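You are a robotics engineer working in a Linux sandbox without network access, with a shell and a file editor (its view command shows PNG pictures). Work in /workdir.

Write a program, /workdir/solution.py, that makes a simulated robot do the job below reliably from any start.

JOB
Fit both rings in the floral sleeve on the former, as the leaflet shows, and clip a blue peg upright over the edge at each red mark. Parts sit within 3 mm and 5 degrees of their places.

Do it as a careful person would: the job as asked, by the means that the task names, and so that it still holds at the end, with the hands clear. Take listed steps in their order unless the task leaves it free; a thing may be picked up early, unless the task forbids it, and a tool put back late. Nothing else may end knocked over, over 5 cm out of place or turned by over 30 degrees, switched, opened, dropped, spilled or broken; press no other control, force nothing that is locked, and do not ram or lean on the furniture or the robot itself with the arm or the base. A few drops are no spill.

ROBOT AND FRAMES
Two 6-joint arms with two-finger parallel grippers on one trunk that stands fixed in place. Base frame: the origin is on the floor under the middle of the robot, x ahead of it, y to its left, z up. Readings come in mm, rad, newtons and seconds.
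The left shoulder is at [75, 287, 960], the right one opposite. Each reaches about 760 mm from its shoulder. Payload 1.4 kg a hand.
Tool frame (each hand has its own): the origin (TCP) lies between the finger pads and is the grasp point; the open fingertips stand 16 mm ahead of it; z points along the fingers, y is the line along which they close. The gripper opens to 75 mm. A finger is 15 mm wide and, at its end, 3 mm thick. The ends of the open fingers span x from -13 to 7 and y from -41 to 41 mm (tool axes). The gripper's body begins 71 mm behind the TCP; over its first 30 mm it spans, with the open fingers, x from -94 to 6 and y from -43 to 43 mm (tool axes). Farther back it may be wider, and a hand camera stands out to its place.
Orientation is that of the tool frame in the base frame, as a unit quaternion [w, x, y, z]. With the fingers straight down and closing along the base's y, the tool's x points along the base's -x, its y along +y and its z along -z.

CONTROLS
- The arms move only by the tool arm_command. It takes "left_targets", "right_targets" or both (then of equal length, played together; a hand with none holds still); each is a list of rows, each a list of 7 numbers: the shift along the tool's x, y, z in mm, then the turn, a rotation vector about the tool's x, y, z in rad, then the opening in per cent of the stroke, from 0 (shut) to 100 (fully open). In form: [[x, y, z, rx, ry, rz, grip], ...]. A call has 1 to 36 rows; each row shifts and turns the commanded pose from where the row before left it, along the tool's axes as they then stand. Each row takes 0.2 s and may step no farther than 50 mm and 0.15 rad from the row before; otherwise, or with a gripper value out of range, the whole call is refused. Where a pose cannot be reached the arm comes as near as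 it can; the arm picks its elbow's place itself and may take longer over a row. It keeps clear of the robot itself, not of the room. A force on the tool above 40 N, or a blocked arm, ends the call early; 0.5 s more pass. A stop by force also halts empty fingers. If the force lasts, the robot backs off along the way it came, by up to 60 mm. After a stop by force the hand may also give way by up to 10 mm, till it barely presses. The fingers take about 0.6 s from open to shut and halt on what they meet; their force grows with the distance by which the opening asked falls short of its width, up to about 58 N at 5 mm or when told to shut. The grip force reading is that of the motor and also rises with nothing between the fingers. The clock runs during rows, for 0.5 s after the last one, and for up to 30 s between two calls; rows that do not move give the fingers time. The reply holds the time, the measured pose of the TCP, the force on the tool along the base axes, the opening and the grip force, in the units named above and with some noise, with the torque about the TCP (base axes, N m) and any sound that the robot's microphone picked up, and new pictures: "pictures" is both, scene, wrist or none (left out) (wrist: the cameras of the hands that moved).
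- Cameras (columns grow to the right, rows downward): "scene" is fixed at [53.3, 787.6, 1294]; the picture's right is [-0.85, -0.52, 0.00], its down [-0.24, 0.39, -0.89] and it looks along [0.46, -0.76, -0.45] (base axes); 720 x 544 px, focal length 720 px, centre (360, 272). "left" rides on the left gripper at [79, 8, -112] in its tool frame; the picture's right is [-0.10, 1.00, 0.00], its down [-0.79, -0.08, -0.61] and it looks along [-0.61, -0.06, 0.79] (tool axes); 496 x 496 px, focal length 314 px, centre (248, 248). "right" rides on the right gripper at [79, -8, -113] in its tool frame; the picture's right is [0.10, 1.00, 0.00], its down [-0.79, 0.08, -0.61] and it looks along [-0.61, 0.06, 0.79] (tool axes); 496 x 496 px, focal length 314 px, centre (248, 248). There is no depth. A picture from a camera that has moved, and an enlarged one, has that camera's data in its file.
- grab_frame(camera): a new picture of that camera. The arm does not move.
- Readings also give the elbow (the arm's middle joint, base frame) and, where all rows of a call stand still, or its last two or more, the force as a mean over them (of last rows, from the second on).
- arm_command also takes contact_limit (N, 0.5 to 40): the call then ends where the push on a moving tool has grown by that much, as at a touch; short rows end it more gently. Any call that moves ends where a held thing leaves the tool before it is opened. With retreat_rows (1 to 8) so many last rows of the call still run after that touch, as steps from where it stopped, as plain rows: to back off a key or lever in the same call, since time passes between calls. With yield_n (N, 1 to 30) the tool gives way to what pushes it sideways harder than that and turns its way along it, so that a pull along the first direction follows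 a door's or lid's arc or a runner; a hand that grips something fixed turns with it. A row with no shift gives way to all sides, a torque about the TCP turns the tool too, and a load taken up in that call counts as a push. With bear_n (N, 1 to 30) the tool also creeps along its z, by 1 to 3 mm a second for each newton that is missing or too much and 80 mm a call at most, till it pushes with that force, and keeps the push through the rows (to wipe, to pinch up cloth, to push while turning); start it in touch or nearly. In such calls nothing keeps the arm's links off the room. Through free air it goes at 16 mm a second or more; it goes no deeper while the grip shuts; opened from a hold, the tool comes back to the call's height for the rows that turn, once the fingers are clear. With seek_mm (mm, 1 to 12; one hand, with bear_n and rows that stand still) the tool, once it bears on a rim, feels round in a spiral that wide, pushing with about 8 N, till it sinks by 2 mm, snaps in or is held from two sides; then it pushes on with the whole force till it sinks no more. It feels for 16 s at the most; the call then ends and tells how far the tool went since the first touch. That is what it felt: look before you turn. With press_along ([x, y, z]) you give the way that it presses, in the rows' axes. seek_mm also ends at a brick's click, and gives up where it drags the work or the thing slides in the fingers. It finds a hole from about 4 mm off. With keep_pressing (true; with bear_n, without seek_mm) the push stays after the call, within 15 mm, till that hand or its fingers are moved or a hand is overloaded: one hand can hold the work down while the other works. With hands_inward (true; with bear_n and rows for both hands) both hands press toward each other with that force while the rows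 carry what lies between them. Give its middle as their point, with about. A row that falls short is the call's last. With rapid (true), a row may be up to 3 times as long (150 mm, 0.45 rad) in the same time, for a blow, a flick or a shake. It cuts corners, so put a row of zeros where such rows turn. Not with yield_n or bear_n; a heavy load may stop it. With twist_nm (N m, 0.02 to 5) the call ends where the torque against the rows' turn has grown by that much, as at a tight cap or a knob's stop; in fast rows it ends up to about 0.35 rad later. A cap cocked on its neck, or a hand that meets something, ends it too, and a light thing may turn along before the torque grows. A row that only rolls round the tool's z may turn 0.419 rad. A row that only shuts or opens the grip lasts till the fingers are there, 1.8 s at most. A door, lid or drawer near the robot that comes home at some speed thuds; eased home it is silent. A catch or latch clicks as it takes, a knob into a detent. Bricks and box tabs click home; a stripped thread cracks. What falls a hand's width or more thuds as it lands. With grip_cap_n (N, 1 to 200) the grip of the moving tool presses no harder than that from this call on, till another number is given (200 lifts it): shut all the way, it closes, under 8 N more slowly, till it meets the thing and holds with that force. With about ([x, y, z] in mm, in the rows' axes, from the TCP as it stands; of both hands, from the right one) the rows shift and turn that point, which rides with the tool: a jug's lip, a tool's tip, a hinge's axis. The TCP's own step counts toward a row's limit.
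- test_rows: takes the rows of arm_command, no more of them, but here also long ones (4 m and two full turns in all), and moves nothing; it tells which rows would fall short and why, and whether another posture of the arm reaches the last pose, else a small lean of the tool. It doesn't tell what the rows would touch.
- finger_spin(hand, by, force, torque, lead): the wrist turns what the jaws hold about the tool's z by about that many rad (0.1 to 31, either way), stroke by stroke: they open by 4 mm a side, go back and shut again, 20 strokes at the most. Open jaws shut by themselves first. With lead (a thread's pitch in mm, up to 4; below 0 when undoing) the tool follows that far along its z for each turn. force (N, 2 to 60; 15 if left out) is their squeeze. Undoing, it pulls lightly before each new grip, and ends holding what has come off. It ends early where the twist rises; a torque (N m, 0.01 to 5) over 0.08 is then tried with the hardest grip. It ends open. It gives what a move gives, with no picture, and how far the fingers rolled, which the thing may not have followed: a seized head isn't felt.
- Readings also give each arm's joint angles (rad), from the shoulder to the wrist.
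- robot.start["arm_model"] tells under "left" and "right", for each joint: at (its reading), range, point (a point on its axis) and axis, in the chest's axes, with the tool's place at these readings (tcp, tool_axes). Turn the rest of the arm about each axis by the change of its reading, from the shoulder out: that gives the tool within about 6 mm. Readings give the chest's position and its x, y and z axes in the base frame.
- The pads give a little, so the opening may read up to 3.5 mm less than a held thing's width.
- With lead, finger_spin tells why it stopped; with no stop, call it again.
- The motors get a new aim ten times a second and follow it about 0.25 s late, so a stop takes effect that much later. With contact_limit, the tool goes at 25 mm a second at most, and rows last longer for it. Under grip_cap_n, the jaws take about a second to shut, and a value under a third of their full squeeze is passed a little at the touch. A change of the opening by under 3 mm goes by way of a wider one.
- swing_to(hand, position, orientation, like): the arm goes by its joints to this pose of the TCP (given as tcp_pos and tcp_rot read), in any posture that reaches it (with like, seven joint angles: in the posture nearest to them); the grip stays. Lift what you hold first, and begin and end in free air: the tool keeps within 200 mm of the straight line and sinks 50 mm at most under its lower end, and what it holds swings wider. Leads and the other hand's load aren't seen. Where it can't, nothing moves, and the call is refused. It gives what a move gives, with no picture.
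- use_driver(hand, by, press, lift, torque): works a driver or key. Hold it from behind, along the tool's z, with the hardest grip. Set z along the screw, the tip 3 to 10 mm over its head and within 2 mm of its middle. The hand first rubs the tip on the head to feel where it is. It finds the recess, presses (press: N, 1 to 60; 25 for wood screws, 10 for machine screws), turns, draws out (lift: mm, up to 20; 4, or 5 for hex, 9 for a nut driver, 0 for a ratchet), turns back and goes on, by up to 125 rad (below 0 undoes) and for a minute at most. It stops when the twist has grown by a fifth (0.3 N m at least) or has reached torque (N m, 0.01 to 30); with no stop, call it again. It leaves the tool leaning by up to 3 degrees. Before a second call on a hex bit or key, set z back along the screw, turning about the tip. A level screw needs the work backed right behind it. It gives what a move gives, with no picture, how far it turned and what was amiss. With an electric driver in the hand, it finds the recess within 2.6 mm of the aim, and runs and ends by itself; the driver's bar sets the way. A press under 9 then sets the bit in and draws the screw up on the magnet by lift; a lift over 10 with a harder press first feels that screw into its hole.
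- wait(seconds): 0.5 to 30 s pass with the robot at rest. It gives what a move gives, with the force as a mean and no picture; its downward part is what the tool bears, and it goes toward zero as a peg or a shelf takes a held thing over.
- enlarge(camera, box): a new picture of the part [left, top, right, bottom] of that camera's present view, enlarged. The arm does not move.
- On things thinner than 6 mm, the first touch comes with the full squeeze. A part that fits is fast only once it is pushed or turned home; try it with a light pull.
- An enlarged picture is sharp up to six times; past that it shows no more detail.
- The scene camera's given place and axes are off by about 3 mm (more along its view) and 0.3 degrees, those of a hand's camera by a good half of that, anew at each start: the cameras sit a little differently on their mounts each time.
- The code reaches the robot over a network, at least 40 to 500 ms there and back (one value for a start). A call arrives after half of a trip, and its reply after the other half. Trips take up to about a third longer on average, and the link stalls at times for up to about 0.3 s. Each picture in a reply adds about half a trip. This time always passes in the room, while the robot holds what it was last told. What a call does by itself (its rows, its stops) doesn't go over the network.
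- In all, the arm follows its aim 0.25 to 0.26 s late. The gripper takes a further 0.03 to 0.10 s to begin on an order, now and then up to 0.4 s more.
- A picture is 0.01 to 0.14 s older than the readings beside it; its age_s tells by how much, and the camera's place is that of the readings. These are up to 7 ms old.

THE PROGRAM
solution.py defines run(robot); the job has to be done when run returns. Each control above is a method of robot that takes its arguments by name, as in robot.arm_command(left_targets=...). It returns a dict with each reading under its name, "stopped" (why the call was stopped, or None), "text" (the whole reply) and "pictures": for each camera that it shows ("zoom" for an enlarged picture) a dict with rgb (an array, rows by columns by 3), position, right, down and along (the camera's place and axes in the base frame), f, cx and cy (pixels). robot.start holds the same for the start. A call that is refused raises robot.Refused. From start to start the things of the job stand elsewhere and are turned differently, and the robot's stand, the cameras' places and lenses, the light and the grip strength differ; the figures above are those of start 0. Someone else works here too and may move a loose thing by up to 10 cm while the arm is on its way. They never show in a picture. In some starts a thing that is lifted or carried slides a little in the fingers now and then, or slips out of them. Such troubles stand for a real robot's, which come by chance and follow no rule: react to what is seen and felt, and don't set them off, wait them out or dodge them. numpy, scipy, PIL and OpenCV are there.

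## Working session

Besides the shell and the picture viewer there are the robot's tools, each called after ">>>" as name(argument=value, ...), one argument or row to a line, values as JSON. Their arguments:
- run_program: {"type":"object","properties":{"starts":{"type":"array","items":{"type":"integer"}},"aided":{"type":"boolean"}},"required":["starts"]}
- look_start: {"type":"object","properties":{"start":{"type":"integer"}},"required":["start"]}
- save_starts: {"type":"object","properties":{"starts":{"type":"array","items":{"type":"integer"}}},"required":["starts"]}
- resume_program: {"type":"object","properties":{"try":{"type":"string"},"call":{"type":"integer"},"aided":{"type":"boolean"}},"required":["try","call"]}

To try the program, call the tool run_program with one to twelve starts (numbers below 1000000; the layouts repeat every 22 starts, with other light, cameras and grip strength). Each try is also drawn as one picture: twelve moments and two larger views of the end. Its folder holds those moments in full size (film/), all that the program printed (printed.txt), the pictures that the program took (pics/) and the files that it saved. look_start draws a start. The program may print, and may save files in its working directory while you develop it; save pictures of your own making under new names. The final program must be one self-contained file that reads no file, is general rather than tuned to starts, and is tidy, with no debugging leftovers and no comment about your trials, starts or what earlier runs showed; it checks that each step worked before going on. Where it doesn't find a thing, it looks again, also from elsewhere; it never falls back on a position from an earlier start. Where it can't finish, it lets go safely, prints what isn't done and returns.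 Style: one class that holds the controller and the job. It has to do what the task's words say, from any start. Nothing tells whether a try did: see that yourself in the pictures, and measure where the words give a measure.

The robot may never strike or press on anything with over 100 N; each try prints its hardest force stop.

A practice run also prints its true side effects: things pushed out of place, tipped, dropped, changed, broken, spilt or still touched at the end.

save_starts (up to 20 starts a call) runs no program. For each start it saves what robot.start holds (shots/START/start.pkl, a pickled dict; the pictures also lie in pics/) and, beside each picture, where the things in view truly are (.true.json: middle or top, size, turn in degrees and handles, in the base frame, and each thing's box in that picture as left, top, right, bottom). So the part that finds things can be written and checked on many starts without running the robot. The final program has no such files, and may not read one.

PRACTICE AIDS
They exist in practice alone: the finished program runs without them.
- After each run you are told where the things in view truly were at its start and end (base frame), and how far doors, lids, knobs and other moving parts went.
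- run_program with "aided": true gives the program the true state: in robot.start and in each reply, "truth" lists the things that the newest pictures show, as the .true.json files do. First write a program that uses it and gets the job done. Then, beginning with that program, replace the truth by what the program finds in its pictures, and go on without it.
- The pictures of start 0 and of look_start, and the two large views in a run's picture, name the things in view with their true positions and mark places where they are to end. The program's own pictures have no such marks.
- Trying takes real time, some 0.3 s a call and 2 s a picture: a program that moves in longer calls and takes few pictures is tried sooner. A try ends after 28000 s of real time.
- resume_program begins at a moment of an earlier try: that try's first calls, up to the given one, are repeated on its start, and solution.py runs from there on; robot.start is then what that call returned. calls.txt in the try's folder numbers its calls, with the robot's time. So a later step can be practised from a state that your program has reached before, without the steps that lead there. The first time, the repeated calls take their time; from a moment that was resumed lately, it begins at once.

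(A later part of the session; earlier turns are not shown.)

```bash
cd /workdir && cat pegs.py; cat dev.py; cat build.py; cat m2.py m6.py
```

```text
    # ------------------------------------------------------------ turning the former

    def stand_by(self, hand):
        """Puts a hand where it is out of the other's way and its camera sees the top of the former."""
        aside, distance = (-25, 440) if hand == 'left' else (45, 500)
        goal = self.vantage(hand, Z * 110, aside * DEG, distance, 33 * DEG)
        if np.linalg.norm(goal[:3, 3] - self.tool(hand)[:3, 3]) > 40:
            self.travel(hand, goal)

    def post_tilt(self, hand, *angles):
        return self.best_tilt(hand, lambda tilt: [raised(post_pinch(a, tilt), 10) for a in angles], 42, 70)

    def turn_former(self, hand, post, goal):
        """Turns the former by one of its posts, till that post stands at the goal's bearing."""
        self.stand_by(other(hand))
        if self.turning:
            self.find_turn(other(hand))
        for _ in range(3):
            begin = yaw_of(self.world['former'].pose) + post * 120 * DEG
            angle = wrap(goal - begin)
            if abs(angle) < 5 * DEG:
                return
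            tilt = self.post_tilt(hand, begin, goal).tilt
            self.debug('turn', hand, post, begin / DEG, goal / DEG, tilt / DEG)

            def grasp(turned=0.0):
                return self.world['former'].pose @ post_pinch(post * 120 * DEG + turned, tilt)

            self.arms[hand].grip = 100 * 28 / STROKE
            self.travel(hand, self.lifted(hand, grasp(), 26))
            self.look(hand)
            axes = turn(Z * begin)
            self.settle(hand, raised(grasp(), 20), spread([2.5, 2, 4], 1.2), CORNER, axes)
            self.descend(hand, raised(grasp(), 0.5), spread([2.5, 2, 1.5], 1.2), axes)
            self.grip(hand, 'post', POST_WIDTH - 2.5, POST_WIDTH + 2.5)
            self.turning = angle
            arc = np.linspace(0, angle + 2.5 * DEG * np.sign(angle), int(abs(angle) / (4 * DEG)) + 2)
            self.go(hand, *[raised(grasp(turned), -3) for turned in arc[1:]])
            self.set_grip(hand, 28)
            self.rise(hand, 30)
            self.find_turn(other(hand))
        raise Trouble('the former does not turn')

    def find_turn(self, hand):
        """Measures how far the former has turned, and checks that all on it has come along."""
        parts = ('former', 'sleeve', 'spoked')
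        before = {name: self.world[name] for name in (*parts, *self.clipped.values())}

        def suppose(angle, unsure):
            motion = about(before['former'].pose[:3, 3], Z * angle)
            for name, item in before.items():
                more = doubt([1.2, 1.2, 0], [0, 0, unsure * (name != 'sleeve')])
                self.world[name] = moved(item, motion @ item.pose, item.doubt + more)

        view, best = self.snap(hand, Z * 100, 270), None
        for angle in np.linspace(self.turning, 0, int(abs(self.turning) / (12 * DEG)) + 2):
            suppose(angle, 3.5)
            trial = self.match(hand, view, self.camera(hand), {name: self.world[name] for name in ('board', *parts)})
            self.debug_look(hand, view, trial)
            if best is None or trial.score > best.score:
                best = trial
            if found(trial.things['former'], 0.8) and found(trial.things['spoked'], 0.8):
                break
        suppose(wrap(yaw_of(best.things['former'].pose) - yaw_of(before['former'].pose)), 1.5)
        self.turning = 0
        self.look(hand, view=view)
        self.debug('turned', 'former', self.world['former'].pose[:3, 3], yaw_of(self.world['former'].pose) / DEG, yaw_of(self.world['spoked'].pose) / DEG)
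        self.check_seats()

    def check_seats(self):
        """Stops the work where the spoked ring or the sleeve has left its seat."""
        for name in ('spoked', 'sleeve'):
            if not self.in_place(name, 9, 6) and self.world[name].seen > 100:
                raise Trouble(f'the {NAMES[name]} has left its seat')

    # ------------------------------------------------------------ the pegs

    def peg_place(self, mark, lean=PEG_CLIPPED / 2):
        """The pose of a peg whose jaws close evenly on the ring and the sleeve at that mark.

        At the usual lean its outer half stands upright against the sleeve.
        """
        ring, sleeve = self.world['spoked'].pose, self.world['sleeve'].pose
        angle = yaw_of(ring) + MARKS[mark]
        rim = apply(sleeve, SLEEVE * spoke(angle - yaw_of(sleeve)) + Z * SLEEVE_HEIGHT)
        wall = min((rim - ring[:3, 3]) @ spoke(angle), SLEEVE)
        pivot = ring[:3, 3] * [1, 1, 0] + ((wall + RING - WIRE) / 2 + PEG_RISE * lean) * spoke(angle)
        return pose(pivot + Z * ((RIM + rim[2]) / 2 + PEG_RISE), turn(Z * angle) @ turn(Y * lean))

    def peg_aim(self, mark):
        """Where a peg is let go: it rises and leans out a little as it bites."""
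        return raised(self.peg_place(mark, self.variant.lean * DEG), -0.7)

    def peg_tilt(self, hand, angle):
        """The tilt with which that hand best clips a peg on at that bearing."""
        place = pose(SLEEVE * spoke(angle) + Z * (RIM + PEG_RISE + 22), turn(Z * angle) @ turn(Y * PEG_ON_RAIL / 2))
        rack = [racked_peg(2) @ pose(yaw=10 * DEG)] if hand == 'left' else []
        return self.best_tilt(hand, lambda tilt: [p @ peg_pinch(-np.pi / 2, tilt) for p in [place] + rack], 36, 72)

    def grab_peg(self, hand, peg, hold):
        """Comes down on a standing peg and pinches its handles, which opens its jaws."""
        self.arms[hand].grip = 100 * 32 / STROKE
        grasp = self.world[peg].pose @ hold
        hover = next((z for z in (22, 34, 46) if self.clearance(hand, raised(grasp, z), 32, peg) > 10), 58)
        self.travel(hand, self.lifted(hand, grasp, hover))
        for unsure in (doubt([0.3, 0.6, 1.2], 0.5), doubt([1, 6, 3], [5, 2, 2])):
            self.world[peg].doubt = self.world[peg].doubt + unsure
            self.look(hand)
            if found(self.world[peg], 0.45, 15):
                break
        else:
            raise Trouble('a peg is not in its place')
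        rest = self.world[peg].pose
        self.go(hand, raised(rest @ hold, 14), raised(rest @ hold, 1), pace=12)
        self.settle(hand, rest @ hold, spread([2, 1.5, 1.3], 1.5), CORNER, rest[:3, :3])
        self.grip(hand, peg, 3, 10)
        held = inv(self.tool(hand)) @ rest
        held = about(CORNER, np.cross(held[:3, 0], Y * np.sign(held[1, 0]))) @ held
        held[1, 3] = 0
        self.hold(hand, peg, thing(peg_solids(PEG_OPEN), held), doubt(0.25, 0.2), 1.2, 2.0)

    def release_peg(self, hand, gape):
        """Eases the squeeze off, so that the jaws close without a jolt, and lifts the fingers clear."""
        peg = self.arms[hand].held
        if self.variant.gentle and gape == PEG_CLIPPED:
            for force in (14, 6, 1):
                self.set_grip(hand, 0, grip_cap_n=force)
                self.debug('eased', self.width(hand), self.readings[hand + '_finger_force'])
            self.let_go(hand, 16)
            self.set_grip(hand, 28, grip_cap_n=200)
        else:
            self.let_go(hand, 28)
        self.world[peg] = thing(peg_solids(gape), self.world[peg].pose, doubt([1.2, 1.2, 1.8], 2.5), doubt([0.2, 0.2, 0.3], 0.25))
        self.rise(hand, 24)

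    def rail_hold(self, hand, peg, place, tilt):
        """A pinch at that tilt on the peg, were it standing at that place on the rail, or None."""
        for askew, spare, room in ((5, 20, 8), (10, 8, 1)):
            hold = peg_pinch((askew - 90) * DEG, tilt)
            if self.reach(hand, place @ hold, raised(place @ hold, 26)) > spare and self.clearance(hand, place @ hold, 32, peg) > room:
                return hold

    def slide_peg(self, hand, peg, tilt):
        """Slides a peg along the rail to where the fingers can take it at that tilt."""
        start = self.world[peg].pose
        places = (pose([PEG_SLOTS[0][0], y, PEG_SLOTS[0][2]], racked_peg(0)[:3, :3])
                  for y in np.arange(RAIL_END, start[1, 3], 15.0)[::-1])
        places = [place for place in places if self.rail_hold(hand, peg, place, tilt) is not None][:3]
        if not places:
            raise Trouble('a peg cannot be taken from the rail')
        holds = [peg_pinch(heading * DEG, lean * DEG) for heading in (-85, 85) for lean in (40, 30, 20, 10)]
        hold = max(holds, key=lambda h: min(30, self.reach(hand, raised(start @ h, 22), places[-1] @ h)))
        self.debug('slide', peg, start[1, 3], places[-1][1, 3], bearing(hold[:3, 2]) / DEG, np.arccos(-hold[2, 2]) / DEG)
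        self.grab_peg(hand, peg, hold)
        goal = pose(places[-1][:3, 3] - self.carried(hand).pose[:3, 3]) @ self.tool(hand)
        self.go(hand, goal, pace=20)
        self.settle(hand, goal, spread([2, 4, 2], 2), CORNER)
        self.release_peg(hand, PEG_ON_RAIL)
        place = pose([places[-1][0, 3], *self.world[peg].pose[1:3, 3]], places[-1][:3, :3])
        self.world[peg] = moved(self.world[peg], place, doubt([0.3, 2, 1.5], [3, 0.5, 0.5]))

    def fetch_peg(self, hand, tilt):
        """Takes a peg off the rail: the left hand from the left end of the row, the right from the right end."""
        if not self.racked:
            raise Trouble('no peg is left on the rail')
        peg = (max if hand == 'left' else min)(self.racked, key=lambda name: self.world[name].pose[1, 3])
        if self.rail_hold(hand, peg, self.world[peg].pose, tilt) is None:
            self.slide_peg(hand, peg, tilt)
        hold = self.rail_hold(hand, peg, self.world[peg].pose, tilt)
        if hold is None:
            raise Trouble('a peg cannot be taken from the rail')
        self.debug('fetch', hand, peg, tilt / DEG, bearing(hold[:3, 2]) / DEG)
        self.grab_peg(hand, peg, hold)
        self.racked.remove(peg)
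        self.rise(hand, 26)

    def aim_peg(self, hand, mark, height, within, point):
        """Watches the held peg and corrects the hand, till that point of the peg stands so high over its aim."""
        arm = self.arms[hand]
        for attempt in range(8):
            self.watch(hand, self.peg_place(mark)[:3, 3] * [0.5, 0.5, 0.9], 200, own=attempt % 2 == 0)
            aim = raised(self.peg_aim(mark), height)
            error = offset(inv(aim) @ self.carried(hand).pose @ pose(point), pose(point))
            self.debug('peg error', height, error[:3], error[3:] / DEG)
            if (np.abs(error) < within * (1 + attempt / 10)).all():
                return
            self.settle(hand, aim @ inv(arm.load.pose), 0.85 * within, apply(arm.load.pose, point), aim[:3, :3], tries=4)
        raise Trouble('a peg does not line up')

    def lower_peg(self, hand, mark):
        """Lines the held peg's open jaws up over the edge at a mark, and lowers them astride it."""
        arm = self.arms[hand]

        def stage(height):
            return raised(self.peg_aim(mark), height) @ inv(arm.load.pose)

        self.travel(hand, self.lifted(hand, stage(0), 34))
        self.unsure_hold(hand, 1.2, 2.0)
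        self.watch(hand, self.peg_place(mark)[:3, 3] * [0.5, 0.5, 0.9], 200)
        within, jaws = spread([1.1, 2, 3.5], [1.8, 1.8, 3]), -Z * 30
        self.go(hand, stage(22), pace=8)
        self.settle(hand, stage(22), 0.8 * within, apply(arm.load.pose, jaws), self.peg_aim(mark)[:3, :3])
        self.aim_peg(hand, mark, 22, within, jaws)
        self.rise(hand, stage(1.5)[2, 3] - self.tool(hand)[2, 3], pace=5)

    def peg_sits(self, mark, shift=2.4, turn_deg=4.2):
        """Whether the peg at that mark was last seen at its place."""
        peg = self.world[self.clipped[mark]]
        error = offset(inv(self.peg_place(mark, (self.variant.lean + 0.8) * DEG)) @ peg.pose, np.eye(4))
        self.debug('peg placed', mark, error[:3], error[3:] / DEG, peg.seen, peg.share)
        return np.linalg.norm(error[:3]) < shift and np.linalg.norm(error[3:]) < turn_deg * DEG

    def clip_peg(self, hand, mark):
        """Clips a peg from the rail over the edge at a mark, and sets it right where it is not."""
        arm = self.arms[hand]
        tilt = self.peg_tilt(hand, yaw_of(self.peg_place(mark))).tilt
        self.stand_by(other(hand))
        for _ in range(3):
            if mark in self.clipped:
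                self.grab_peg(hand, self.clipped[mark], peg_pinch(-np.pi / 2, tilt))
                del self.clipped[mark]
            else:
                if arm.held is None:
                    self.fetch_peg(hand, tilt)
                self.lower_peg(hand, mark)
            self.aim_peg(hand, mark, 0, spread([1.4, 1.0, 1.0], [1.6, 1.5, 3]), -Z * 8)
            peg = self.clipped[mark] = arm.held
            self.release_peg(hand, PEG_CLIPPED)
            self.look(other(hand), Z * 105, 270)
            seen = found(self.world[peg], 0.55)
            self.look(hand)
            self.check_seats()
            if not seen and not found(self.world[peg], 0.55):
                raise Trouble('a peg did not stay on the edge')
            if self.peg_sits(mark):
                return

    def plan_pegs(self):
        """The bearings at which the right and the left hand stop turning each post, and the hand for the peg before it."""
        def post(hand, angle):
            return self.post_tilt(hand, angle).cost

        def peg(hand, angle):
            return self.peg_tilt(hand, angle).cost

        def strain(*costs):
            return max(costs) + 0.1 * sum(costs)

        last = min(np.array([120, 125]) * DEG, key=lambda a: 8 * (a > 121 * DEG) + strain(
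            post('left', a), post('right', a + 120 * DEG), peg('right', a + 20 * DEG), min(peg(h, a - 20 * DEG) for h in HANDS)))
        half = min(np.arange(160, 201, 10) * DEG, key=lambda a: strain(post('left', a), post('right', a), peg('right', a - 60 * DEG)))
        return half, last, min(HANDS, key=lambda hand: peg(hand, last - 20 * DEG))

    # ------------------------------------------------------------ the job

    def steps(self):
        """The leaflet's steps. The former is turned to bring each mark within reach, and ends as it stood."""
        for step in (self.survey, self.fit_plain_ring, self.fit_sleeve, self.fit_spoked_ring):
            yield step,
        half, last, hand = self.plan_pegs()
        self.debug('plan', half / DEG, last / DEG, hand)
        for post in (2, 0, 1):
            yield self.turn_former, 'right', post, half
            yield self.clip_peg, 'right', (3 * post - 2) % 9
            yield self.turn_former, 'left', post, last
            yield self.clip_peg, hand, (3 * post - 1) % 9
            yield self.clip_peg, 'right', 3 * post

    def recover(self):
        """After a step has failed: finds out what the hands still hold, and lifts them clear."""
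        for hand, arm in self.arms.items():
            if arm.held is not None and self.width(hand) < 0.45 * arm.held_width:
                self.debug('LOST', hand, arm.held, self.carried(hand).pose[:3, 3])
                name = arm.held
                self.let_go(hand, 20)
                self.racked.discard(name)
                if name not in NAMES:
                    del self.world[name]
            elif arm.held is None and arm.grip == 0:
                self.set_grip(hand, min(self.width(hand) + 14, STROKE), grip_cap_n=200)
            if arm.sightings and self.clearance(hand, self.tool(hand), self.width(hand)) < 25:
                self.rise(hand, 20)
                self.go(hand, self.lifted(hand, self.tool(hand), 35), pace=20)

    def attempt(self, step, *arguments):
        """Does a step; where it fails, recovers and does it anew."""
        for tries_left in (3, 2, 1, 0):
            try:
                return step(*arguments)
            except (Trouble, self.robot.Refused) as trouble:
                print(f'{step.__name__}: {trouble}')
                self.debug('TROUBLE', trouble)
                self.recover()
                if not tries_left:
                    raise

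    def withdraw(self):
        """Puts back whatever a hand still holds, and takes the hands away from the work."""
        for hand, arm in self.arms.items():
            if arm.held is not None:
                self.travel(hand, self.lifted(hand, arm.origin, 40))
                self.settle(hand, raised(arm.origin, 30), spread([1.5, 1.5, 4], 1.5), CORNER)
                self.descend(hand, arm.origin, spread(2, 2), np.eye(3))
                self.let_go(hand, arm.held_width + 14)
                self.rise(hand, 30)
            if arm.sightings:
                self.stand_by(hand)

    def undone(self):
        """What is not done, after a last look with both cameras."""
        if 'spoked' in self.fitted:
            for hand in HANDS:
                self.look(hand, Z * 105, 270)
            self.fitted -= {name for name in ('sleeve', 'spoked') if not self.in_place(name, 3, 5)}
        amiss = [f'the {NAMES[name]} is not in its place' for name in HOME if name not in self.fitted]
        amiss += [f'the peg at mark {mark + 1} sits amiss' for mark in self.clipped if not self.peg_sits(mark, 3, 5)]
        return amiss + [f'mark {mark + 1} has no peg' for mark in range(9) if mark not in self.clipped]

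    def run(self):
        try:
            for step in self.steps():
                self.debug_step(step)
                self.attempt(*step)
        except (Trouble, self.robot.Refused):
            print('The job is given up.')
        try:
            self.attempt(self.withdraw)
        except (Trouble, self.robot.Refused):
            print('The hands could not be withdrawn.')
        amiss = self.undone()
        print('Not done: ' + '; '.join(amiss) + '.' if amiss else 'Done.')
import pickle, base64, zlib, time as _time, traceback
from PIL import Image as _Image
np.set_printoptions(precision=2, suppress=True, linewidth=220)
_n=[0]
_log=open('log.txt','w',buffering=1)
def _debug(self,*a):
    print(f'[{self.robot.count} t{self.readings.get("time_s",0):.0f}]',*[round(float(x),2) if isinstance(x,(float,np.floating)) else x for x in a],file=_log)
Job.debug=_debug
_last=[None,None]
def _debug_look(self, hand, view, result, load=None):
    if load is None or _last[0] is not view:
        _n[0]+=1; _last[0]=view; _last[1]=view.rgb.copy()
    im=_last[1]
    if result.edges is not None:
        for p,h in zip(result.edges.pixel.round().astype(int),result.edges.hit): im[p[1],p[0]]=((0,255,0) if load is None else (255,255,0)) if h else (255,0,255)
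    _Image.fromarray(im[::-1,::-1]).save(f'L{_n[0]:03d}_{hand[0]}.jpg',quality=90,subsampling=0)
    items=result.things.items() if isinstance(result.things,dict) else zip(self.world,result.things)
    e=offset(result.camera.pose@inv(self.arms[hand].mount),self.tool(hand)) if load is None else offset(result.things['load'].pose,load.pose)
    self.debug(f'  L{_n[0]}{hand[0]} sc{result.score:.2f} {e[:3].round(1)}{(e[3:]/DEG).round(1)}',' '.join(f'{k}:{t.seen}/{t.share:.2f}' for k,t in items if t.seen and (isinstance(k,str) or t.doubt.any())))
Job.debug_look=_debug_look
Job.verbose=False
def _debug_settle(self,hand,error,change,done):
    if self.verbose: self.debug('    s',error.round(1),(change*1000).round(1),(done*1000).round(1),'sag',(self.arms[hand].sag*1000).round(0))
Job.debug_settle=_debug_settle
Job.debug_settled=lambda self,hand,n,e: self.debug('   settled',n,e[:3].round(1),(e[3:]/DEG).round(1))
def skeleton(j,hand,q):
    ch=j.arms[hand].chain; m=np.eye(4); pts=[]
    for p,ax,an in zip(ch.points,ch.axes,q-ch.at):
        pts.append(apply(m,p)); m=m@about(p,ax*an)
    T=j.truly(hand,j.posture(hand,q)); pts=apply(inv(j.board),pts)
    wrist=apply(T,ch.wrist)
    sp=[(p,45) for p in np.linspace(pts[2],pts[3],8)]+[(p,50) for p in np.linspace(pts[3],wrist,3)]+[(p,45) for p in np.linspace(wrist,apply(T,[-44,0,-110]),4)]
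    sp+=[(apply(T,c),r) for c,r in (((-44,0,-86),62),((-22,0,-40),45),((0,0,0),24),((86,0,-122),22))]
    return np.array([np.r_[p,r] for p,r in sp])
def arm_gap(j,hand,q):
    a,b=skeleton(j,hand,q),skeleton(j,other(hand),j.arms[other(hand)].q)
    return (np.linalg.norm(a[:,None,:3]-b[:,:3],axis=2)-a[:,3:]-b[:,3]).min()
Job.checks=False
def _debug_go(self,hand,qs):
    if not self.checks or len(qs)<2: return
    ch=self.arms[hand].chain
    p=np.array([inverse(ch,forward(ch,q)[0])[1:] for q in qs]).min(0)
    who=' '.join(f.name for f in traceback.extract_stack()[-5:-2])
    if p[0]<3 or p[1]<0.02: self.debug('UNREACH',hand,p.round(2),who)
    if self.world and self.arms[hand].sightings:
        c=[self.clearance(hand,self.truly(hand,self.posture(hand,q)),max(self.width(hand),self.arms[hand].grip*0.75)) for q in qs]
        if min(c)<10: self.debug('NEAR',hand,np.round(c).astype(int).tolist(),who)
        g=min(arm_gap(self,hand,q) for q in qs)
        if g<45: self.debug('ARMS',hand,round(g),who)
Job.debug_go=_debug_go
_sends=open('sends.txt','w',buffering=1)
def _debug_send(self,hand,n):
    a=self.arms[hand]; print(self.robot.count,int(hand=='right'),n,self.readings['time_s'],*a.aim.round(5),*a.q.round(5),*self.readings[hand+'_contact_force'],*self.readings[hand+'_ft_torque'],file=_sends)
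Job.debug_send=_debug_send
class Counted:
    def __init__(s,robot,count=0): s._r=robot; s.count=count; s.start=robot.start; s.Refused=robot.Refused; s.truth={}
    def __getattr__(s,n):
        f=getattr(s._r,n)
        def g(*a,**k):
            s.count+=1
            return f(*a,**k)
        return g
def save(j,tag):
    d=dict(vars(j)); r=d.pop('robot'); d['readings']={k:v for k,v in d['readings'].items() if k not in('pictures','truth')}
    for a in j.arms.values(): a.lens=Rec(f=a.lens.f,centre=a.lens.centre,size=a.lens.size); a.bodies={}
    open(f'state_{r.count}_{tag}.pkl','wb').write(pickle.dumps((r.count,d))); j.debug('=== saved',tag)
def restore(robot,blob):
    count,d=pickle.loads(zlib.decompress(base64.b64decode(blob)))
    j=Job.__new__(Job); vars(j).update(d); j.robot=Counted(robot,count)
    for a in j.arms.values(): a.sag=getattr(a,'sag',np.zeros(6))
    return j
def begin(robot):
    return restore(robot,STATE) if STATE else Job(Counted(robot))
Job.debug_slid=lambda self,yes: yes and self.debug('SLID')
def _debug_step(self,step):
    if self.world and hasattr(self.robot,'_r'): save(self,f'before_{step[0].__name__}')
    self.debug('#####',step[0].__name__,*step[1:])
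Job.debug_step=_debug_step
Job.variant=Rec(lean=3.0,gentle=True)
import sys,re,base64,zlib
# usage: build.py main.py [state.pkl|-] [out]
files=['vis.py','arm.py','kit.py','core.py','job.py','pegs.py','dev.py',sys.argv[1]]
parts=[open(f).read() for f in files]
out=parts[0]
for f,p in zip(files[1:],parts[1:]):
    p=re.sub(r'^from (vis|arm|kit|core|job) import \*\n','',p,flags=re.M)
    out+=p if f in('job.py','pegs.py') else '\n\n'+p.lstrip('\n')
out+='\nSTATE=%r\n'%(base64.b64encode(zlib.compress(open(sys.argv[2],'rb').read())).decode() if len(sys.argv)>2 and sys.argv[2]!='-' else '')
open(sys.argv[3] if len(sys.argv)>3 else 'solution.py','w').write(out)
def run(robot):
    j=begin(robot)
    def steps():
        for step in ('survey','fit_plain_ring','fit_sleeve','fit_spoked_ring'):
            yield getattr(j,step),
        yield from j.peg_steps()
    for step,*args in steps():
        j.debug('#####',step.__name__,*args)
        step(*args); save(j,step.__name__)
TABLE=[([252.8, 99.5, 1013.2, 252.4, -473.7, 978.2], (4.85, 1)), ([271.7, 31.8, 982.3, 216.8, -509.9, 980.6], (4.85, 1)), ([271.0, 38.4, 982.4, 221.7, -509.6, 980.9], (3, 1)), ([271.6, 39.2, 982.3, 218.3, -509.3, 980.9], (3, 1)), ([271.8, -15.6, 983.6, 179.8, -529.8, 980.6], (3, 1)), ([272.7, 20.0, 982.5, 202.1, -515.9, 1002.4], (3, 1)), ([269.4, 50.7, 982.2, 237.2, -494.8, 980.6], (1, 1)), ([265.0, 69.7, 981.7, 255.2, -474.7, 980.1], (1, 1)), ([271.4, -3.1, 983.3, 296.1, -336.3, 1003.7], (3, 0)), ([270.4, 41.0, 982.2, 222.6, -506.0, 980.3], (3, 0)), ([270.9, 26.4, 974.6, 188.1, -524.2, 980.4], (1, 0)), ([313.5, 110.7, 982.3, 252.0, -470.3, 1019.6], (1, 0))]
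def run(robot):
    j=begin(robot)
    here=np.r_[robot.start['left_tcp_pos'],robot.start['right_tcp_pos']]
    lean,gentle=min(TABLE,key=lambda t:np.linalg.norm(here-t[0]))[1]
    j.variant=Rec(lean=lean,gentle=gentle); j.debug('VARIANT',lean,gentle)
    j.run()
```

```bash
cd /workdir && cat vis.py; cat arm.py
```

```text
from types import SimpleNamespace as Rec

import cv2
import numpy as np
from scipy.linalg import block_diag
from scipy.spatial import ConvexHull
from scipy.spatial.transform import Rotation

cv2.setNumThreads(1)
DEG = np.pi / 180
X, Y, Z = np.eye(3)


# ---------------------------------------------------------------- poses (4 x 4 matrices)

def unit(v):
    return v / np.maximum(np.linalg.norm(v, axis=-1, keepdims=True), 1e-9)


def turn(vector):
    """Rotation matrix of a rotation vector."""
    x, y, z = vector
    angle = np.sqrt(x * x + y * y + z * z)
    if angle < 1e-9:
        return np.eye(3)
    k = np.array([[0, -z, y], [z, 0, -x], [-y, x, 0]]) / angle
    return np.eye(3) + np.sin(angle) * k + (1 - np.cos(angle)) * k @ k


def rotvec(matrix):
    return Rotation.from_matrix(matrix).as_rotvec()


def pose(position=(0, 0, 0), axes=None, yaw=0.0):
    out = np.eye(4)
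    out[:3, :3] = turn(Z * yaw) if axes is None else axes
    out[:3, 3] = position
    return out


def inv(p):
    return pose(-p[:3, :3].T @ p[:3, 3], p[:3, :3].T)


def apply(p, points):
    return np.asarray(points, float) @ p[:3, :3].T + p[:3, 3]


def nudge(p, step):
    """The pose shifted by step[:3] and turned by step[3:] about its origin, in the outer axes."""
    return pose(p[:3, 3] + step[:3], turn(step[3:]) @ p[:3, :3])


def offset(a, b):
    """The step that nudges pose b onto pose a."""
    return np.r_[a[:3, 3] - b[:3, 3], rotvec(a[:3, :3] @ b[:3, :3].T)]


def about(point, vector):
    """The motion that turns by a rotation vector about a point."""
    return pose(point) @ pose(axes=turn(vector)) @ pose(-np.asarray(point))


def raised(p, height):
    return pose(Z * height) @ p


def lean_of(p):
    return np.arccos(np.clip(p[2, 2], -1, 1))


def spoke(angle):
    return np.stack([np.cos(angle), np.sin(angle), np.zeros_like(angle)], -1)


def yaw_of(p):
    return bearing(p[:, 0])


def bearing(v):
    return np.arctan2(v[1], v[0])


def wrap(angle, period=2 * np.pi):
    return (angle + period / 2) % period - period / 2


def spread(shift, turn_deg):
    """Sizes of a step's six parts: mm for the shift, degrees for the turn."""
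    return np.r_[np.broadcast_to(shift, 3), np.broadcast_to(turn_deg, 3) * DEG]


def doubt(shift, turn_deg):
    """Covariance of a pose with these standard deviations."""
    return np.diag(spread(shift, turn_deg) ** 2)


def carry(lever):
    """Turns a step about one point into the same step about the point that lies that far from it."""
    out = np.eye(6)
    out[:3, 3:] = np.cross(lever, np.eye(3))
    return out


# ---------------------------------------------------------------- solids and their edges

ANY, WHITE, BLUE, RED, DARK = range(5)


def hull(corners, tint=ANY, pitch=4.0, drawn=True, creases=True, least=0):
    """A convex solid, with points along its edges: at least so many on each, however short."""
    corners = np.asarray(corners, float)
    shape = ConvexHull(corners)
    normals = shape.equations[:, :3]
    rows = []
    for a, simplex in enumerate(shape.simplices if drawn else []):
        for k, b in enumerate(shape.neighbors[a]):
            if a < b and normals[a] @ normals[b] < 0.9999:
                p, q = corners[np.delete(simplex, k)]
                length = np.linalg.norm(q - p)
                count = max(int(round(length / pitch)) if length > 4 else int(length > 2.4), least)
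                rows += [np.r_[p + (q - p) * (i + 0.5) / count, (q - p) / length, normals[a], normals[b]]
                         for i in range(count)]
    edges = np.reshape(rows, (-1, 12))
    return Rec(kind='hull', planes=np.unique(shape.equations.round(6), axis=0), tint=tint, edges=edges,
               creases=creases, cloud=np.r_[corners, edges[:, :3]])


def block(centre, size, place=None, **options):
    corners = np.array([[x, y, z] for x in (-.5, .5) for y in (-.5, .5) for z in (-.5, .5)]) * size + centre
    return hull(corners if place is None else apply(place, corners), **options)


def drum(low, high, radius, top_radius=None, hollow=False, tint=ANY, pitch=4.0):
    """An upright cylinder, cone or thin tube."""
    circle = radius * spoke(np.linspace(0, 2 * np.pi, int(radius), endpoint=False))
    return Rec(kind='drum', low=low, high=high, radius=radius, top_radius=top_radius or radius, hollow=hollow,
               tint=tint, pitch=pitch, cloud=np.concatenate([circle + Z * z for z in (low, (low + high) / 2, high)]))


def wire(points, tangents, tint=WHITE):
    return Rec(kind='wire', points=points, tangents=tangents, tint=tint, cloud=points)


def paint(points, tangents, tint=RED):
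    """Ends of painted bands on a wire; the tangents point out of the paint."""
    return Rec(kind='paint', points=points, tangents=tangents, tint=tint, cloud=points)


def contour(start, end, outward, tint, pitch=1.5):
    """A straight piece of outline that is always seen from the same side."""
    start, end = np.asarray(start, float), np.asarray(end, float)
    share = np.linspace(0.1, 0.9, int(np.linalg.norm(end - start) / pitch) + 1)[:, None]
    return Rec(kind='contour', tint=tint, cloud=np.array([start, end]),
               edges=np.c_[start + share * (end - start), 0 * share + unit(end - start), 0 * share + outward])


def outline(solid, eye):
    """Rows of point, tangent and outward direction (zero on a crease) of the edges that face the eye."""
    if solid.kind == 'contour':
        return solid.edges
    if solid.kind == 'hull':
        e = solid.edges
        sight = unit(eye - e[:, :3])
        a, b = (sight * e[:, 6:9]).sum(1), (sight * e[:, 9:]).sum(1)
        rim = np.minimum(a, b) < 0.05
        out = np.cross(e[:, 3:6], sight)
        out *= (np.sign((out * (e[:, 6:9] + e[:, 9:])).sum(1)) * rim)[:, None]
        sharp = ((e[:, 6:9] * e[:, 9:]).sum(1) < 0.8) & solid.creases
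        return np.c_[e[:, :6], out][(np.maximum(a, b) > 0.05) & (rim | sharp)]
    if solid.kind in ('wire', 'paint'):
        p, t = solid.points, solid.tangents
        sight = unit(eye - p)
        across = unit(np.cross(t, sight))
        if solid.kind == 'paint':
            return np.c_[p, across, t][np.abs((t * sight).sum(1)) < 0.85]
        return np.r_[np.c_[p + WIRE * across, t, across], np.c_[p - WIRE * across, t, -across]]
    angles = np.linspace(0, 2 * np.pi, int(2 * np.pi * solid.radius / solid.pitch), endpoint=False)
    out, along = spoke(angles), spoke(angles + np.pi / 2)
    rows = [np.c_[out * r + Z * z, along, 0 * out] for r, z in
            ((solid.radius, solid.low), (solid.top_radius, solid.high))]
    if solid.radius == solid.top_radius and np.hypot(*eye[:2]) > solid.radius:
        heights = np.arange(solid.low + 2, solid.high - 1, solid.pitch)[:, None]
        for side in (-1, 1):
            d = spoke(np.arctan2(eye[1], eye[0]) + side * np.arccos(solid.radius / np.hypot(*eye[:2])))
            rows.append(np.c_[d * solid.radius + heights * Z, 0 * heights + Z, 0 * heights + d])
    return np.concatenate(rows)


def blocks(solid, eye, points):
    """Which of the points the solid hides from the eye."""
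    ray = points - eye
    end = 1 - 0.8 / np.linalg.norm(ray, axis=1)
    if solid.kind == 'hull':
        height = solid.planes[:, :3] @ eye + solid.planes[:, 3] + 0.15
        rate = ray @ solid.planes[:, :3].T
        cut = -height / np.where(np.abs(rate) < 1e-9, 1e-9, rate)
        enter = np.where(rate <= -1e-9, cut, 0).max(1).clip(0)
        return enter < np.minimum(np.where(rate > -1e-9, cut, 1).min(1), end)
    if solid.kind != 'drum':
        return np.zeros(len(points), bool)
    radius = min(solid.radius, solid.top_radius) - 0.3
    a, b = (ray[:, :2] ** 2).sum(1) + 1e-9, ray[:, :2] @ eye[:2]
    square = b * b - a * (eye[:2] @ eye[:2] - radius ** 2)
    cuts = (np.sqrt(square.clip(0))[:, None] * [-1, 1] - b[:, None]) / a[:, None]
    if solid.hollow:
        z = eye[2] + cuts * ray[:, 2:]
        hit = (z > solid.low + 0.3) & (z < solid.high - 0.3) & (cuts > 0) & (cuts < end[:, None] - 0.01)
        return (square > 0) & hit.any(1)
    ends = np.sort((np.array([solid.low + 0.2, solid.high - 0.2]) - eye[2]) / (ray[:, 2:] + 1e-9), axis=1)
    enter, leave = np.maximum(cuts[:, 0], ends[:, 0]).clip(0), np.minimum(cuts[:, 1], ends[:, 1])
    return (square > 0) & (enter < np.minimum(leave, end))


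WIRE = 1.5


# ---------------------------------------------------------------- pictures

def make_view(picture):
    """A picture with its camera's pose and the channels in which edges are sought."""
    axes = Rotation.from_matrix(np.column_stack([picture[k] for k in ('right', 'down', 'along')])).as_matrix()
    rgb = np.asarray(picture['rgb'])
    r, g, b = np.log(cv2.GaussianBlur(rgb.astype(np.float32), (0, 0), 0.7) + 20).transpose(2, 0, 1)
    channels = np.dstack([(r + g + b) / 3, 3 * (r - g), 1.5 * (g - b)])
    return Rec(rgb=rgb, channels=channels, pose=pose(picture['position'], axes), f=float(picture['f']),
               centre=np.array([picture['cx'], picture['cy']], float) - 0.5, size=np.array(rgb.shape[1::-1]), maps={})


# Each tint's signal, as a mix of the channels: it is higher inside the thing than beside it.
SIGNAL = np.array([[0, 0, 0], [0.8, -0.15, -0.4], [0, -0.25, -0.5], [0, 0.3, 0], [-0.6, 0, 0]])


def blue_patches(view):
    """The pixels of the blue patches in a picture, largest first."""
    blue = (view.channels[..., 1] / 3 + view.channels[..., 2] / 1.5 < -0.4) & (view.channels[..., 2] < -0.15)
    labels = cv2.connectedComponents(cv2.dilate(blue.astype(np.uint8), np.ones((25, 25))))[1] * blue
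    sizes = np.bincount(labels[blue])
    return [np.argwhere(labels == k)[:, ::-1] for k in np.argsort(-sizes)[:4] if sizes[k] > 60]


def cast(view, camera, pixels, height):
    """Where the pixels' rays reach that height."""
    rays = np.c_[(pixels - view.centre) / view.f, np.ones(len(pixels))] @ camera[:3, :3].T
    return camera[:3, 3] + rays * (height - camera[2, 3]) / np.minimum(rays[:, 2:], -1e-3)


def project(view, camera, points):
    local = apply(inv(camera), points)
    return view.centre + view.f * local[..., :2] / local[..., 2:].clip(1e-3)


def thing(solids, place, unsure=0.0, slack=0.0):
    """A rigid set of solids with its pose, that pose's covariance and what is added to it between two looks."""
    cloud = np.concatenate([s.cloud for s in solids])
    middle = (cloud.min(0) + cloud.max(0)) / 2
    return Rec(solids=solids, pose=place, doubt=np.zeros((6, 6)) + unsure, slack=slack, cloud=cloud, middle=middle,
               radius=np.linalg.norm(cloud - middle, axis=1).max() + 2, seen=0, share=0.0)


def moved(item, place, unsure=None):
    return Rec(**{**vars(item), 'pose': place, 'doubt': item.doubt if unsure is None else unsure})


def reframed(item, frame):
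    """The thing, given in that frame, in the frame's outer axes."""
    both = block_diag(frame[:3, :3], frame[:3, :3])
    return moved(item, frame @ item.pose, both @ item.doubt @ both.T)


def gap(a, b, enough=30.0):
    """The least distance between two things, roughly and up to enough; below zero where they overlap."""
    gaps = [enough]
    if np.linalg.norm(apply(a.pose, a.middle) - apply(b.pose, b.middle)) > a.radius + b.radius + enough:
        return enough
    for item, points in ((a, apply(inv(a.pose) @ b.pose, b.cloud)), (b, apply(inv(b.pose) @ a.pose, a.cloud))):
        points = points[((points > item.cloud.min(0) - enough) & (points < item.cloud.max(0) + enough)).all(1)]
        for s in item.solids if len(points) else []:
            if s.kind == 'hull':
                gaps.append((s.planes[:, :3] @ points.T + s.planes[:, 3:]).max(0).min())
            elif s.kind == 'drum':
                out = np.hypot(points[:, 0], points[:, 1]) - s.radius
                gaps.append(np.max([np.abs(out) if s.hollow else out, s.low - points[:, 2], points[:, 2] - s.high], 0).min())
    return min(gaps)


def in_view(view, camera, item, margin=0.0):
    local = apply(inv(camera) @ item.pose, item.middle)
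    low, high = -view.centre / view.f, (view.size - view.centre) / view.f
    outside = np.r_[(low * local[2] - local[:2]) / np.hypot(1, low), (local[:2] - high * local[2]) / np.hypot(1, high)]
    return outside.max() < item.radius + margin


def hidden(item, solids, eye, points):
    """Which of the points lie behind these solids of the thing."""
    out = np.zeros(len(points), bool)
    if solids and len(points):
        back = inv(item.pose)
        eye, points = apply(back, eye), apply(back, points)
        near = np.linalg.norm(np.cross(unit(points - eye), item.middle - eye), axis=1) < item.radius
        if near.any():
            out[near] = np.any([blocks(s, eye, points[near]) for s in solids], 0)
    return out


def visible_edges(view, camera, things, screens):
    """Rows of point, tangent, outward direction, tint and owner of the edges in sight, but for blue on blue."""
    eye = camera[:3, 3]
    rows = [np.zeros((0, 11))]
    for index, item in enumerate(things):
        local_eye, axes = apply(inv(item.pose), eye), item.pose[:3, :3].T
        for solid in item.solids:
            e = outline(solid, local_eye)
            rows.append(np.c_[apply(item.pose, e[:, :3]), e[:, 3:6] @ axes, e[:, 6:] @ axes,
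                              np.tile([solid.tint, index], (len(e), 1))])
    e = np.concatenate(rows)
    pixel = project(view, camera, e[:, :3])
    e = e[((pixel > 3) & (pixel < view.size - 4)).all(1) & ((e[:, :3] - eye) @ camera[:3, 2] > 25)]
    for item in list(screens) + list(things):
        e = e[~hidden(item, item.solids, eye, e[:, :3])]
        blue = np.flatnonzero(e[:, 9] == BLUE)
        behind = eye + 5 * (e[blue, :3] + 1.3 * unit(e[blue, 6:9]) - eye)
        e = np.delete(e, blue[hidden(item, [s for s in item.solids if s.tint == BLUE], eye, behind)], 0)
    return e


def pictured(view, camera, e, motions):
    """Those edges in the picture, after each owner's motion."""
    owner = e[:, 10].astype(int)
    motions = np.reshape(motions, (-1, 4, 4))[owner]
    point, tangent, outward = (e[:, :9].reshape(-1, 3, 3) @ motions[:, :3, :3].transpose(0, 2, 1)).transpose(1, 0, 2)
    point = point + motions[:, :3, 3]
    pixel = project(view, camera, point)
    normal = unit(project(view, camera, point + 0.1 * tangent) - pixel)[:, ::-1] * [1, -1]
    side = np.sign(((project(view, camera, point + 0.1 * outward) - pixel) * normal).sum(1)) * outward.any(1)
    return Rec(point=point, pixel=pixel, normal=normal * np.where(side < 0, -1, 1)[:, None], owner=owner,
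               tint=(e[:, 9] * (side != 0)).astype(int))


def pixel_rates(view, camera, edges, things, scale):
    """How the pixels move with the unknowns, which the scale turns into steps of the camera and of each thing."""
    local = apply(inv(camera), edges.point)
    by_point = np.zeros((len(local), 2, 3))
    by_point[:, 0, 0] = by_point[:, 1, 1] = 1
    by_point[:, :, 2] = -local[:, :2] / local[:, 2:]
    by_point = by_point @ camera[:3, :3].T * (view.f / local[:, 2])[:, None, None]

    def rates(origin):
        return np.concatenate([by_point, np.cross((edges.point - origin)[:, None], by_point)], 2)

    origins = np.reshape([item.pose[:3, 3] for item in things], (-1, 3))[edges.owner]
    scale = scale.reshape(len(things) + 1, 6, -1)
    return rates(origins) @ scale[edges.owner + 1] - rates(camera[:3, 3]) @ scale[0]


def edge_strength(slope, tint):
    """Strength of an edge from the channels' slope along the outward normal."""
    signed = -(slope * SIGNAL[tint]).sum(-1)
    return np.where(tint == ANY, np.sqrt((slope ** 2).sum(-1)), signed.clip(0))


def edge_candidates(view, edges, reach, count=4):
    """The strongest edges along each normal: their distances in pixels, and their weights."""
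    steps = np.arange(-reach - 1, reach + 1.01, 0.5)
    along = edges.normal[:, ::-1] * [1, -1]
    profile = 0
    for side in (-1.2, 0, 1.2):
        grid = (edges.pixel + side * along)[:, None] + steps[:, None] * edges.normal[:, None]
        profile = profile + cv2.remap(view.channels, grid.astype(np.float32), None, cv2.INTER_LINEAR,
                                      borderMode=cv2.BORDER_REPLICATE) / 3
    strength = edge_strength(profile[:, 2:] - profile[:, :-2], edges.tint[:, None])
    before, here, after = strength[:, :-2], strength[:, 1:-1], strength[:, 2:]
    peaks = np.where((here > before) & (here >= after) & (here > 0.012), here, 0)
    where = steps[2:-2] + 0.25 * (after - before) / np.maximum(2 * here - before - after, 1e-6)
    best = np.argsort(-peaks, axis=1)[:, :count]
    peaks = np.take_along_axis(peaks, best, 1)
    return np.take_along_axis(where, best, 1).clip(-reach, reach), peaks / (peaks + 0.06)


def response_map(view, shrink, tint):
    """For each of 16 normal directions, a coarse map of how strong an edge of that tint lies nearby."""
    if (shrink, tint) not in view.maps:
        channels = cv2.resize(view.channels, None, fx=2 / shrink, fy=2 / shrink, interpolation=cv2.INTER_AREA)
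        du, dv = (cv2.Sobel(channels, cv2.CV_32F, *order) / 8 for order in ((1, 0), (0, 1)))
        if tint == ANY:
            uu, uv, vv = (du * du).sum(2), (du * dv).sum(2), (dv * dv).sum(2)
            strength, angle = np.sqrt(uu + vv), np.arctan2(2 * uv, uu - vv) / 2
        else:
            u, v = -du @ SIGNAL[tint].astype(np.float32), -dv @ SIGNAL[tint].astype(np.float32)
            strength, angle = np.hypot(u, v), np.arctan2(v, u)
        strength = strength ** 2 / (strength ** 2 + (0.03 if tint == ANY else 0.06) ** 2)
        maps, cos, sin = [], np.cos(angle), np.sin(angle)
        for k in range(8 if tint == ANY else 16):
            match = cv2.addWeighted(cos, np.cos(k * np.pi / 8), sin, np.sin(k * np.pi / 8), 0)
            match = np.square(np.square(np.square(match if tint == ANY else match.clip(0))))
            near = cv2.dilate(strength * match, np.ones((3, 3)))
            near = cv2.resize(near - 0.7 * cv2.blur(near, (15, 15)), None, fx=0.5, fy=0.5, interpolation=cv2.INTER_AREA)
            maps.append(np.pad(cv2.GaussianBlur(near, (0, 0), 0.7), 1))
        view.maps[shrink, tint] = np.array(maps * (16 // len(maps)))
    return view.maps[shrink, tint]


def coarse_steps(view, edges, rates, keep=4):
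    """Searches a grid of steps (in standard deviations) for those that lay the edges on the picture's."""
    chosen = np.flatnonzero(edges.tint != RED)
    chosen = chosen[np.linspace(0, len(chosen) - 1, min(len(chosen), 300)).astype(int)]
    flat = rates[chosen].reshape(-1, rates.shape[2])
    _, sizes, ways = np.linalg.svd(flat / np.sqrt(len(chosen)), full_matrices=False)
    sizes, ways = sizes[:6].clip(1e-6), ways[:6]
    bins = np.round(np.arctan2(edges.normal[chosen, 1], edges.normal[chosen, 0]) / (np.pi / 8)).astype(int) % 16
    tints, which = np.unique(edges.tint[chosen], return_inverse=True)
    steps, span = np.zeros((1, ways.shape[1])), 2.6 * sizes
    for shrink in (8, 4, 2):
        pitch = 0.9 * shrink
        if shrink > 2 and np.prod(2 * np.round(span / (pitch / 2)) + 1) * len(steps) < 6000:
            continue
        maps = np.array([response_map(view, shrink, tint) for tint in tints])
        counts = np.round(span / pitch)
        while np.prod(2 * counts + 1) * len(steps) > 30000:
            counts[np.flatnonzero(counts)[-1]] -= 1
        grid = np.stack(np.meshgrid(*[np.arange(-n, n + 1) for n in counts]), -1).reshape(-1, len(counts))
        steps = (steps[:, None] + grid * pitch / sizes @ ways).reshape(-1, steps.shape[1])
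        to_cells = (np.dstack([rates[chosen], edges.pixel[chosen] + 0.5 + shrink]) / shrink).transpose(1, 2, 0).astype(np.float32)
        scores, layers = [], ((16 * which + bins) * maps[0, 0].size).astype(np.int32)
        for part in np.array_split(steps, len(steps) // 2000 + 1):
            u, v = ((np.c_[part, np.ones(len(part))].astype(np.float32) @ way).astype(np.int32).clip(0, size - 1)
                    for way, size in zip(to_cells, maps.shape[:1:-1]))
            scores.append(maps.take(layers + v * maps.shape[3] + u).mean(1) - 0.003 * (part ** 2).sum(1))
        scores = np.concatenate(scores)
        best = []
        for _ in range(keep if shrink == 2 else 4 * keep):
            best.append(steps[scores.argmax()])
            scores[np.linalg.norm((steps - best[-1]) @ ways.T * sizes, axis=1) < 1.5 * pitch] = -9
        steps, span = np.array(best), np.minimum(2.6 * sizes, 0.6 * pitch)
    return np.unique(steps, axis=0)


def fit(view, camera, things, screens=()):
    """Lays the things' edges on the picture, moving the camera and the things as far as their doubts allow.

    Screens only hide; those in camera.screens ride with the camera. Returns the camera and the things as
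    found, each thing with the number of its edge points in sight and the share of them that lies on an edge.
    """
    present = [i for i, item in enumerate(things) if in_view(view, camera.pose, item, 30)]
    bodies = [camera] + [things[i] for i in present]
    roots = [vectors * np.sqrt(values.clip(0)) for values, vectors in (np.linalg.eigh(b.doubt) for b in bodies)]
    scale = block_diag(*[root[:, np.abs(root).max(0) > 1e-5] for root in roots])

    def placed(step):
        return [moved(b, nudge(b.pose, m)) for b, m in zip(bodies, (scale @ step).reshape(-1, 6))]

    def in_sight(step):
        eye, *items = placed(step)
        hiding = [moved(s, eye.pose @ s.pose) for s in camera.screens] + list(screens)
        return visible_edges(view, eye.pose, items, hiding), [inv(item.pose) for item in items]

    def linearise(step, sight):
        eye, *items = placed(step)
        edges = pictured(view, eye.pose, sight[0], [item.pose @ back for item, back in zip(items, sight[1])])
        return edges, pixel_rates(view, eye.pose, edges, items, scale)

    def refine(step, sight, reaches):
        out = Rec(step=step, score=-1.0, system=np.eye(len(step)), edges=None)
        for reach in reaches:
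            edges, rates = linearise(step, sight)
            if len(rates) < 8:
                break
            rates = np.einsum('ni,nij->nj', edges.normal, rates)
            where, weight = edge_candidates(view, edges, reach)
            change = np.zeros_like(step)
            for width in np.geomspace(reach / 2, max(reach / 6, 0.55), 8):
                miss = where - (rates @ change)[:, None]
                belief = weight * np.exp(-0.5 * (miss / width) ** 2)
                belief /= belief.sum(1, keepdims=True) + 0.12
                system = rates.T @ (rates * belief.sum(1)[:, None]) / (2 * width) ** 2 + np.eye(len(step))
                change = np.linalg.solve(system, rates.T @ (belief * where).sum(1) / (2 * width) ** 2 - step)
            step = step + change
            edges.hit = (weight * (np.abs(where - (rates @ change)[:, None]) < 1.3)).max(1) > 0.2
            out = Rec(step=step, score=(belief.sum() - 0.25 * step @ step) / len(belief), system=system, edges=edges)
        return out

    starts = [np.zeros(scale.shape[1])]
    expected = in_sight(starts[0])
    first, first_rates = linearise(starts[0], expected)
    if len(first_rates) >= 8 and np.percentile(np.sqrt((first_rates ** 2).sum((1, 2))), 90) > 3:
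        starts += list(coarse_steps(view, first, first_rates))
    best = max((refine(step, expected, (6.0, 3.0)) for step in starts), key=lambda r: r.score)
    best = refine(best.step, in_sight(best.step), (3.0, 2.0))
    doubts = scale @ np.linalg.inv(best.system) @ scale.T
    found = placed(best.step)
    result = [moved(item, item.pose) for item in things]
    for item in result:
        item.seen, item.share = 0, 0.0
    for k, body in enumerate(found):
        body.doubt = doubts[6 * k:6 * k + 6, 6 * k:6 * k + 6]
        if k:
            hits = [] if best.edges is None else best.edges.hit[best.edges.owner == k - 1]
            body.seen, body.share = len(hits), np.sum(hits) / max(len(hits), 1)
            result[present[k - 1]] = body
    return Rec(camera=found[0], things=result, score=best.score, edges=best.edges)
from vis import *

JOINTS = [0, 1, 3, 4, 5, 6]


def tool_axes(heading, tilt, roll=0.0):
    """Fingers leaning by tilt from straight down toward heading, closing level when roll is zero."""
    return turn(Z * heading) @ turn(Y * (np.pi - tilt)) @ turn(Z * roll)


def make_chain(start, hand):
    model = start['arm_model'][hand]
    chest = pose(start['chest position'], Rotation.from_matrix(np.array(start['chest axes']).T).as_matrix())
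    tool = pose(model['tcp'], Rotation.from_matrix(np.array(model['tool_axes']).T).as_matrix())
    chain = Rec(at=np.array(model['at'])[JOINTS], limits=np.array(model['range'])[JOINTS], tool=chest @ tool,
                points=apply(chest, np.array(model['point'])[JOINTS]),
                axes=unit(np.array(model['axis'])[JOINTS]) @ chest[:3, :3].T)
    return chain


def forward(chain, q):
    """The tool's pose and its Jacobian at these joint angles."""
    moved, points, axes = np.eye(4), [], []
    for point, axis, angle in zip(chain.points, chain.axes, q - chain.at):
        points.append(moved[:3, :3] @ point + moved[:3, 3])
        axes.append(moved[:3, :3] @ axis)
        spin = turn(axis * angle)
        moved = moved @ pose(point - spin @ point, spin)
    tool = moved @ chain.tool
    return tool, np.r_[np.cross(axes, tool[:3, 3] - np.array(points)).T, np.transpose(axes)]


def arm_shape(chain, tool, lengths=None):
    """Joint angles, up to each joint's sign and zero, that put the tool there, and the reach to spare."""
    wrist = apply(tool, chain.wrist)
    heading = np.arctan2(*(wrist - chain.points[0])[1::-1])
    out, side = spoke(heading), spoke(heading + np.pi / 2)
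    z = tool[:3, 2]
    pitch, swing = np.arctan2(z[2], z @ out), np.arcsin(np.clip(z @ side, -1, 1))
    hinge = np.cos(pitch) * Z - np.sin(pitch) * out
    roll = np.arctan2(tool[:3, 1] @ hinge, -tool[:3, 0] @ hinge)
    upper, fore, link, shoulder = chain.lengths
    x = (wrist - chain.points[0]) @ out - shoulder - link * np.cos(pitch)
    y = wrist[2] - chain.points[1][2] - link * np.sin(pitch)
    span = np.hypot(x, y)
    rise = np.arctan2(y, x) + np.arccos(np.clip((upper ** 2 + span ** 2 - fore ** 2) / (2 * upper * span), -1, 1))
    fall = np.arctan2(y - upper * np.sin(rise), x - upper * np.cos(rise))
    return np.array([heading, rise, fall - rise, wrap(pitch - fall), swing, roll]), upper + fore - span


def calibrate_chain(chain):
    p, a = chain.points, chain.axes
    wrist = p[4] + a[4] * ((p[5] - p[4]) @ a[4])
    chain.wrist = apply(inv(chain.tool), wrist)
    chain.lengths = [np.linalg.norm(v) for v in (p[2] - p[1], p[3] - p[2], wrist - p[3], (p[1] - p[0])[:2])]
    shape = arm_shape(chain, chain.tool)[0]
    chain.signs = np.sign(arm_shape(chain, forward(chain, chain.at + 0.02)[0])[0] - shape)
    chain.zero = chain.at - chain.signs * shape
    return chain


def inverse(chain, tool):
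    """Joint angles for the pose, the reach to spare (mm) and the least room to a joint limit (rad)."""
    shape, spare = arm_shape(chain, tool)
    q = chain.zero + chain.signs * shape
    return q, spare, np.minimum(q - chain.limits[:, 0], chain.limits[:, 1] - q).min()
```

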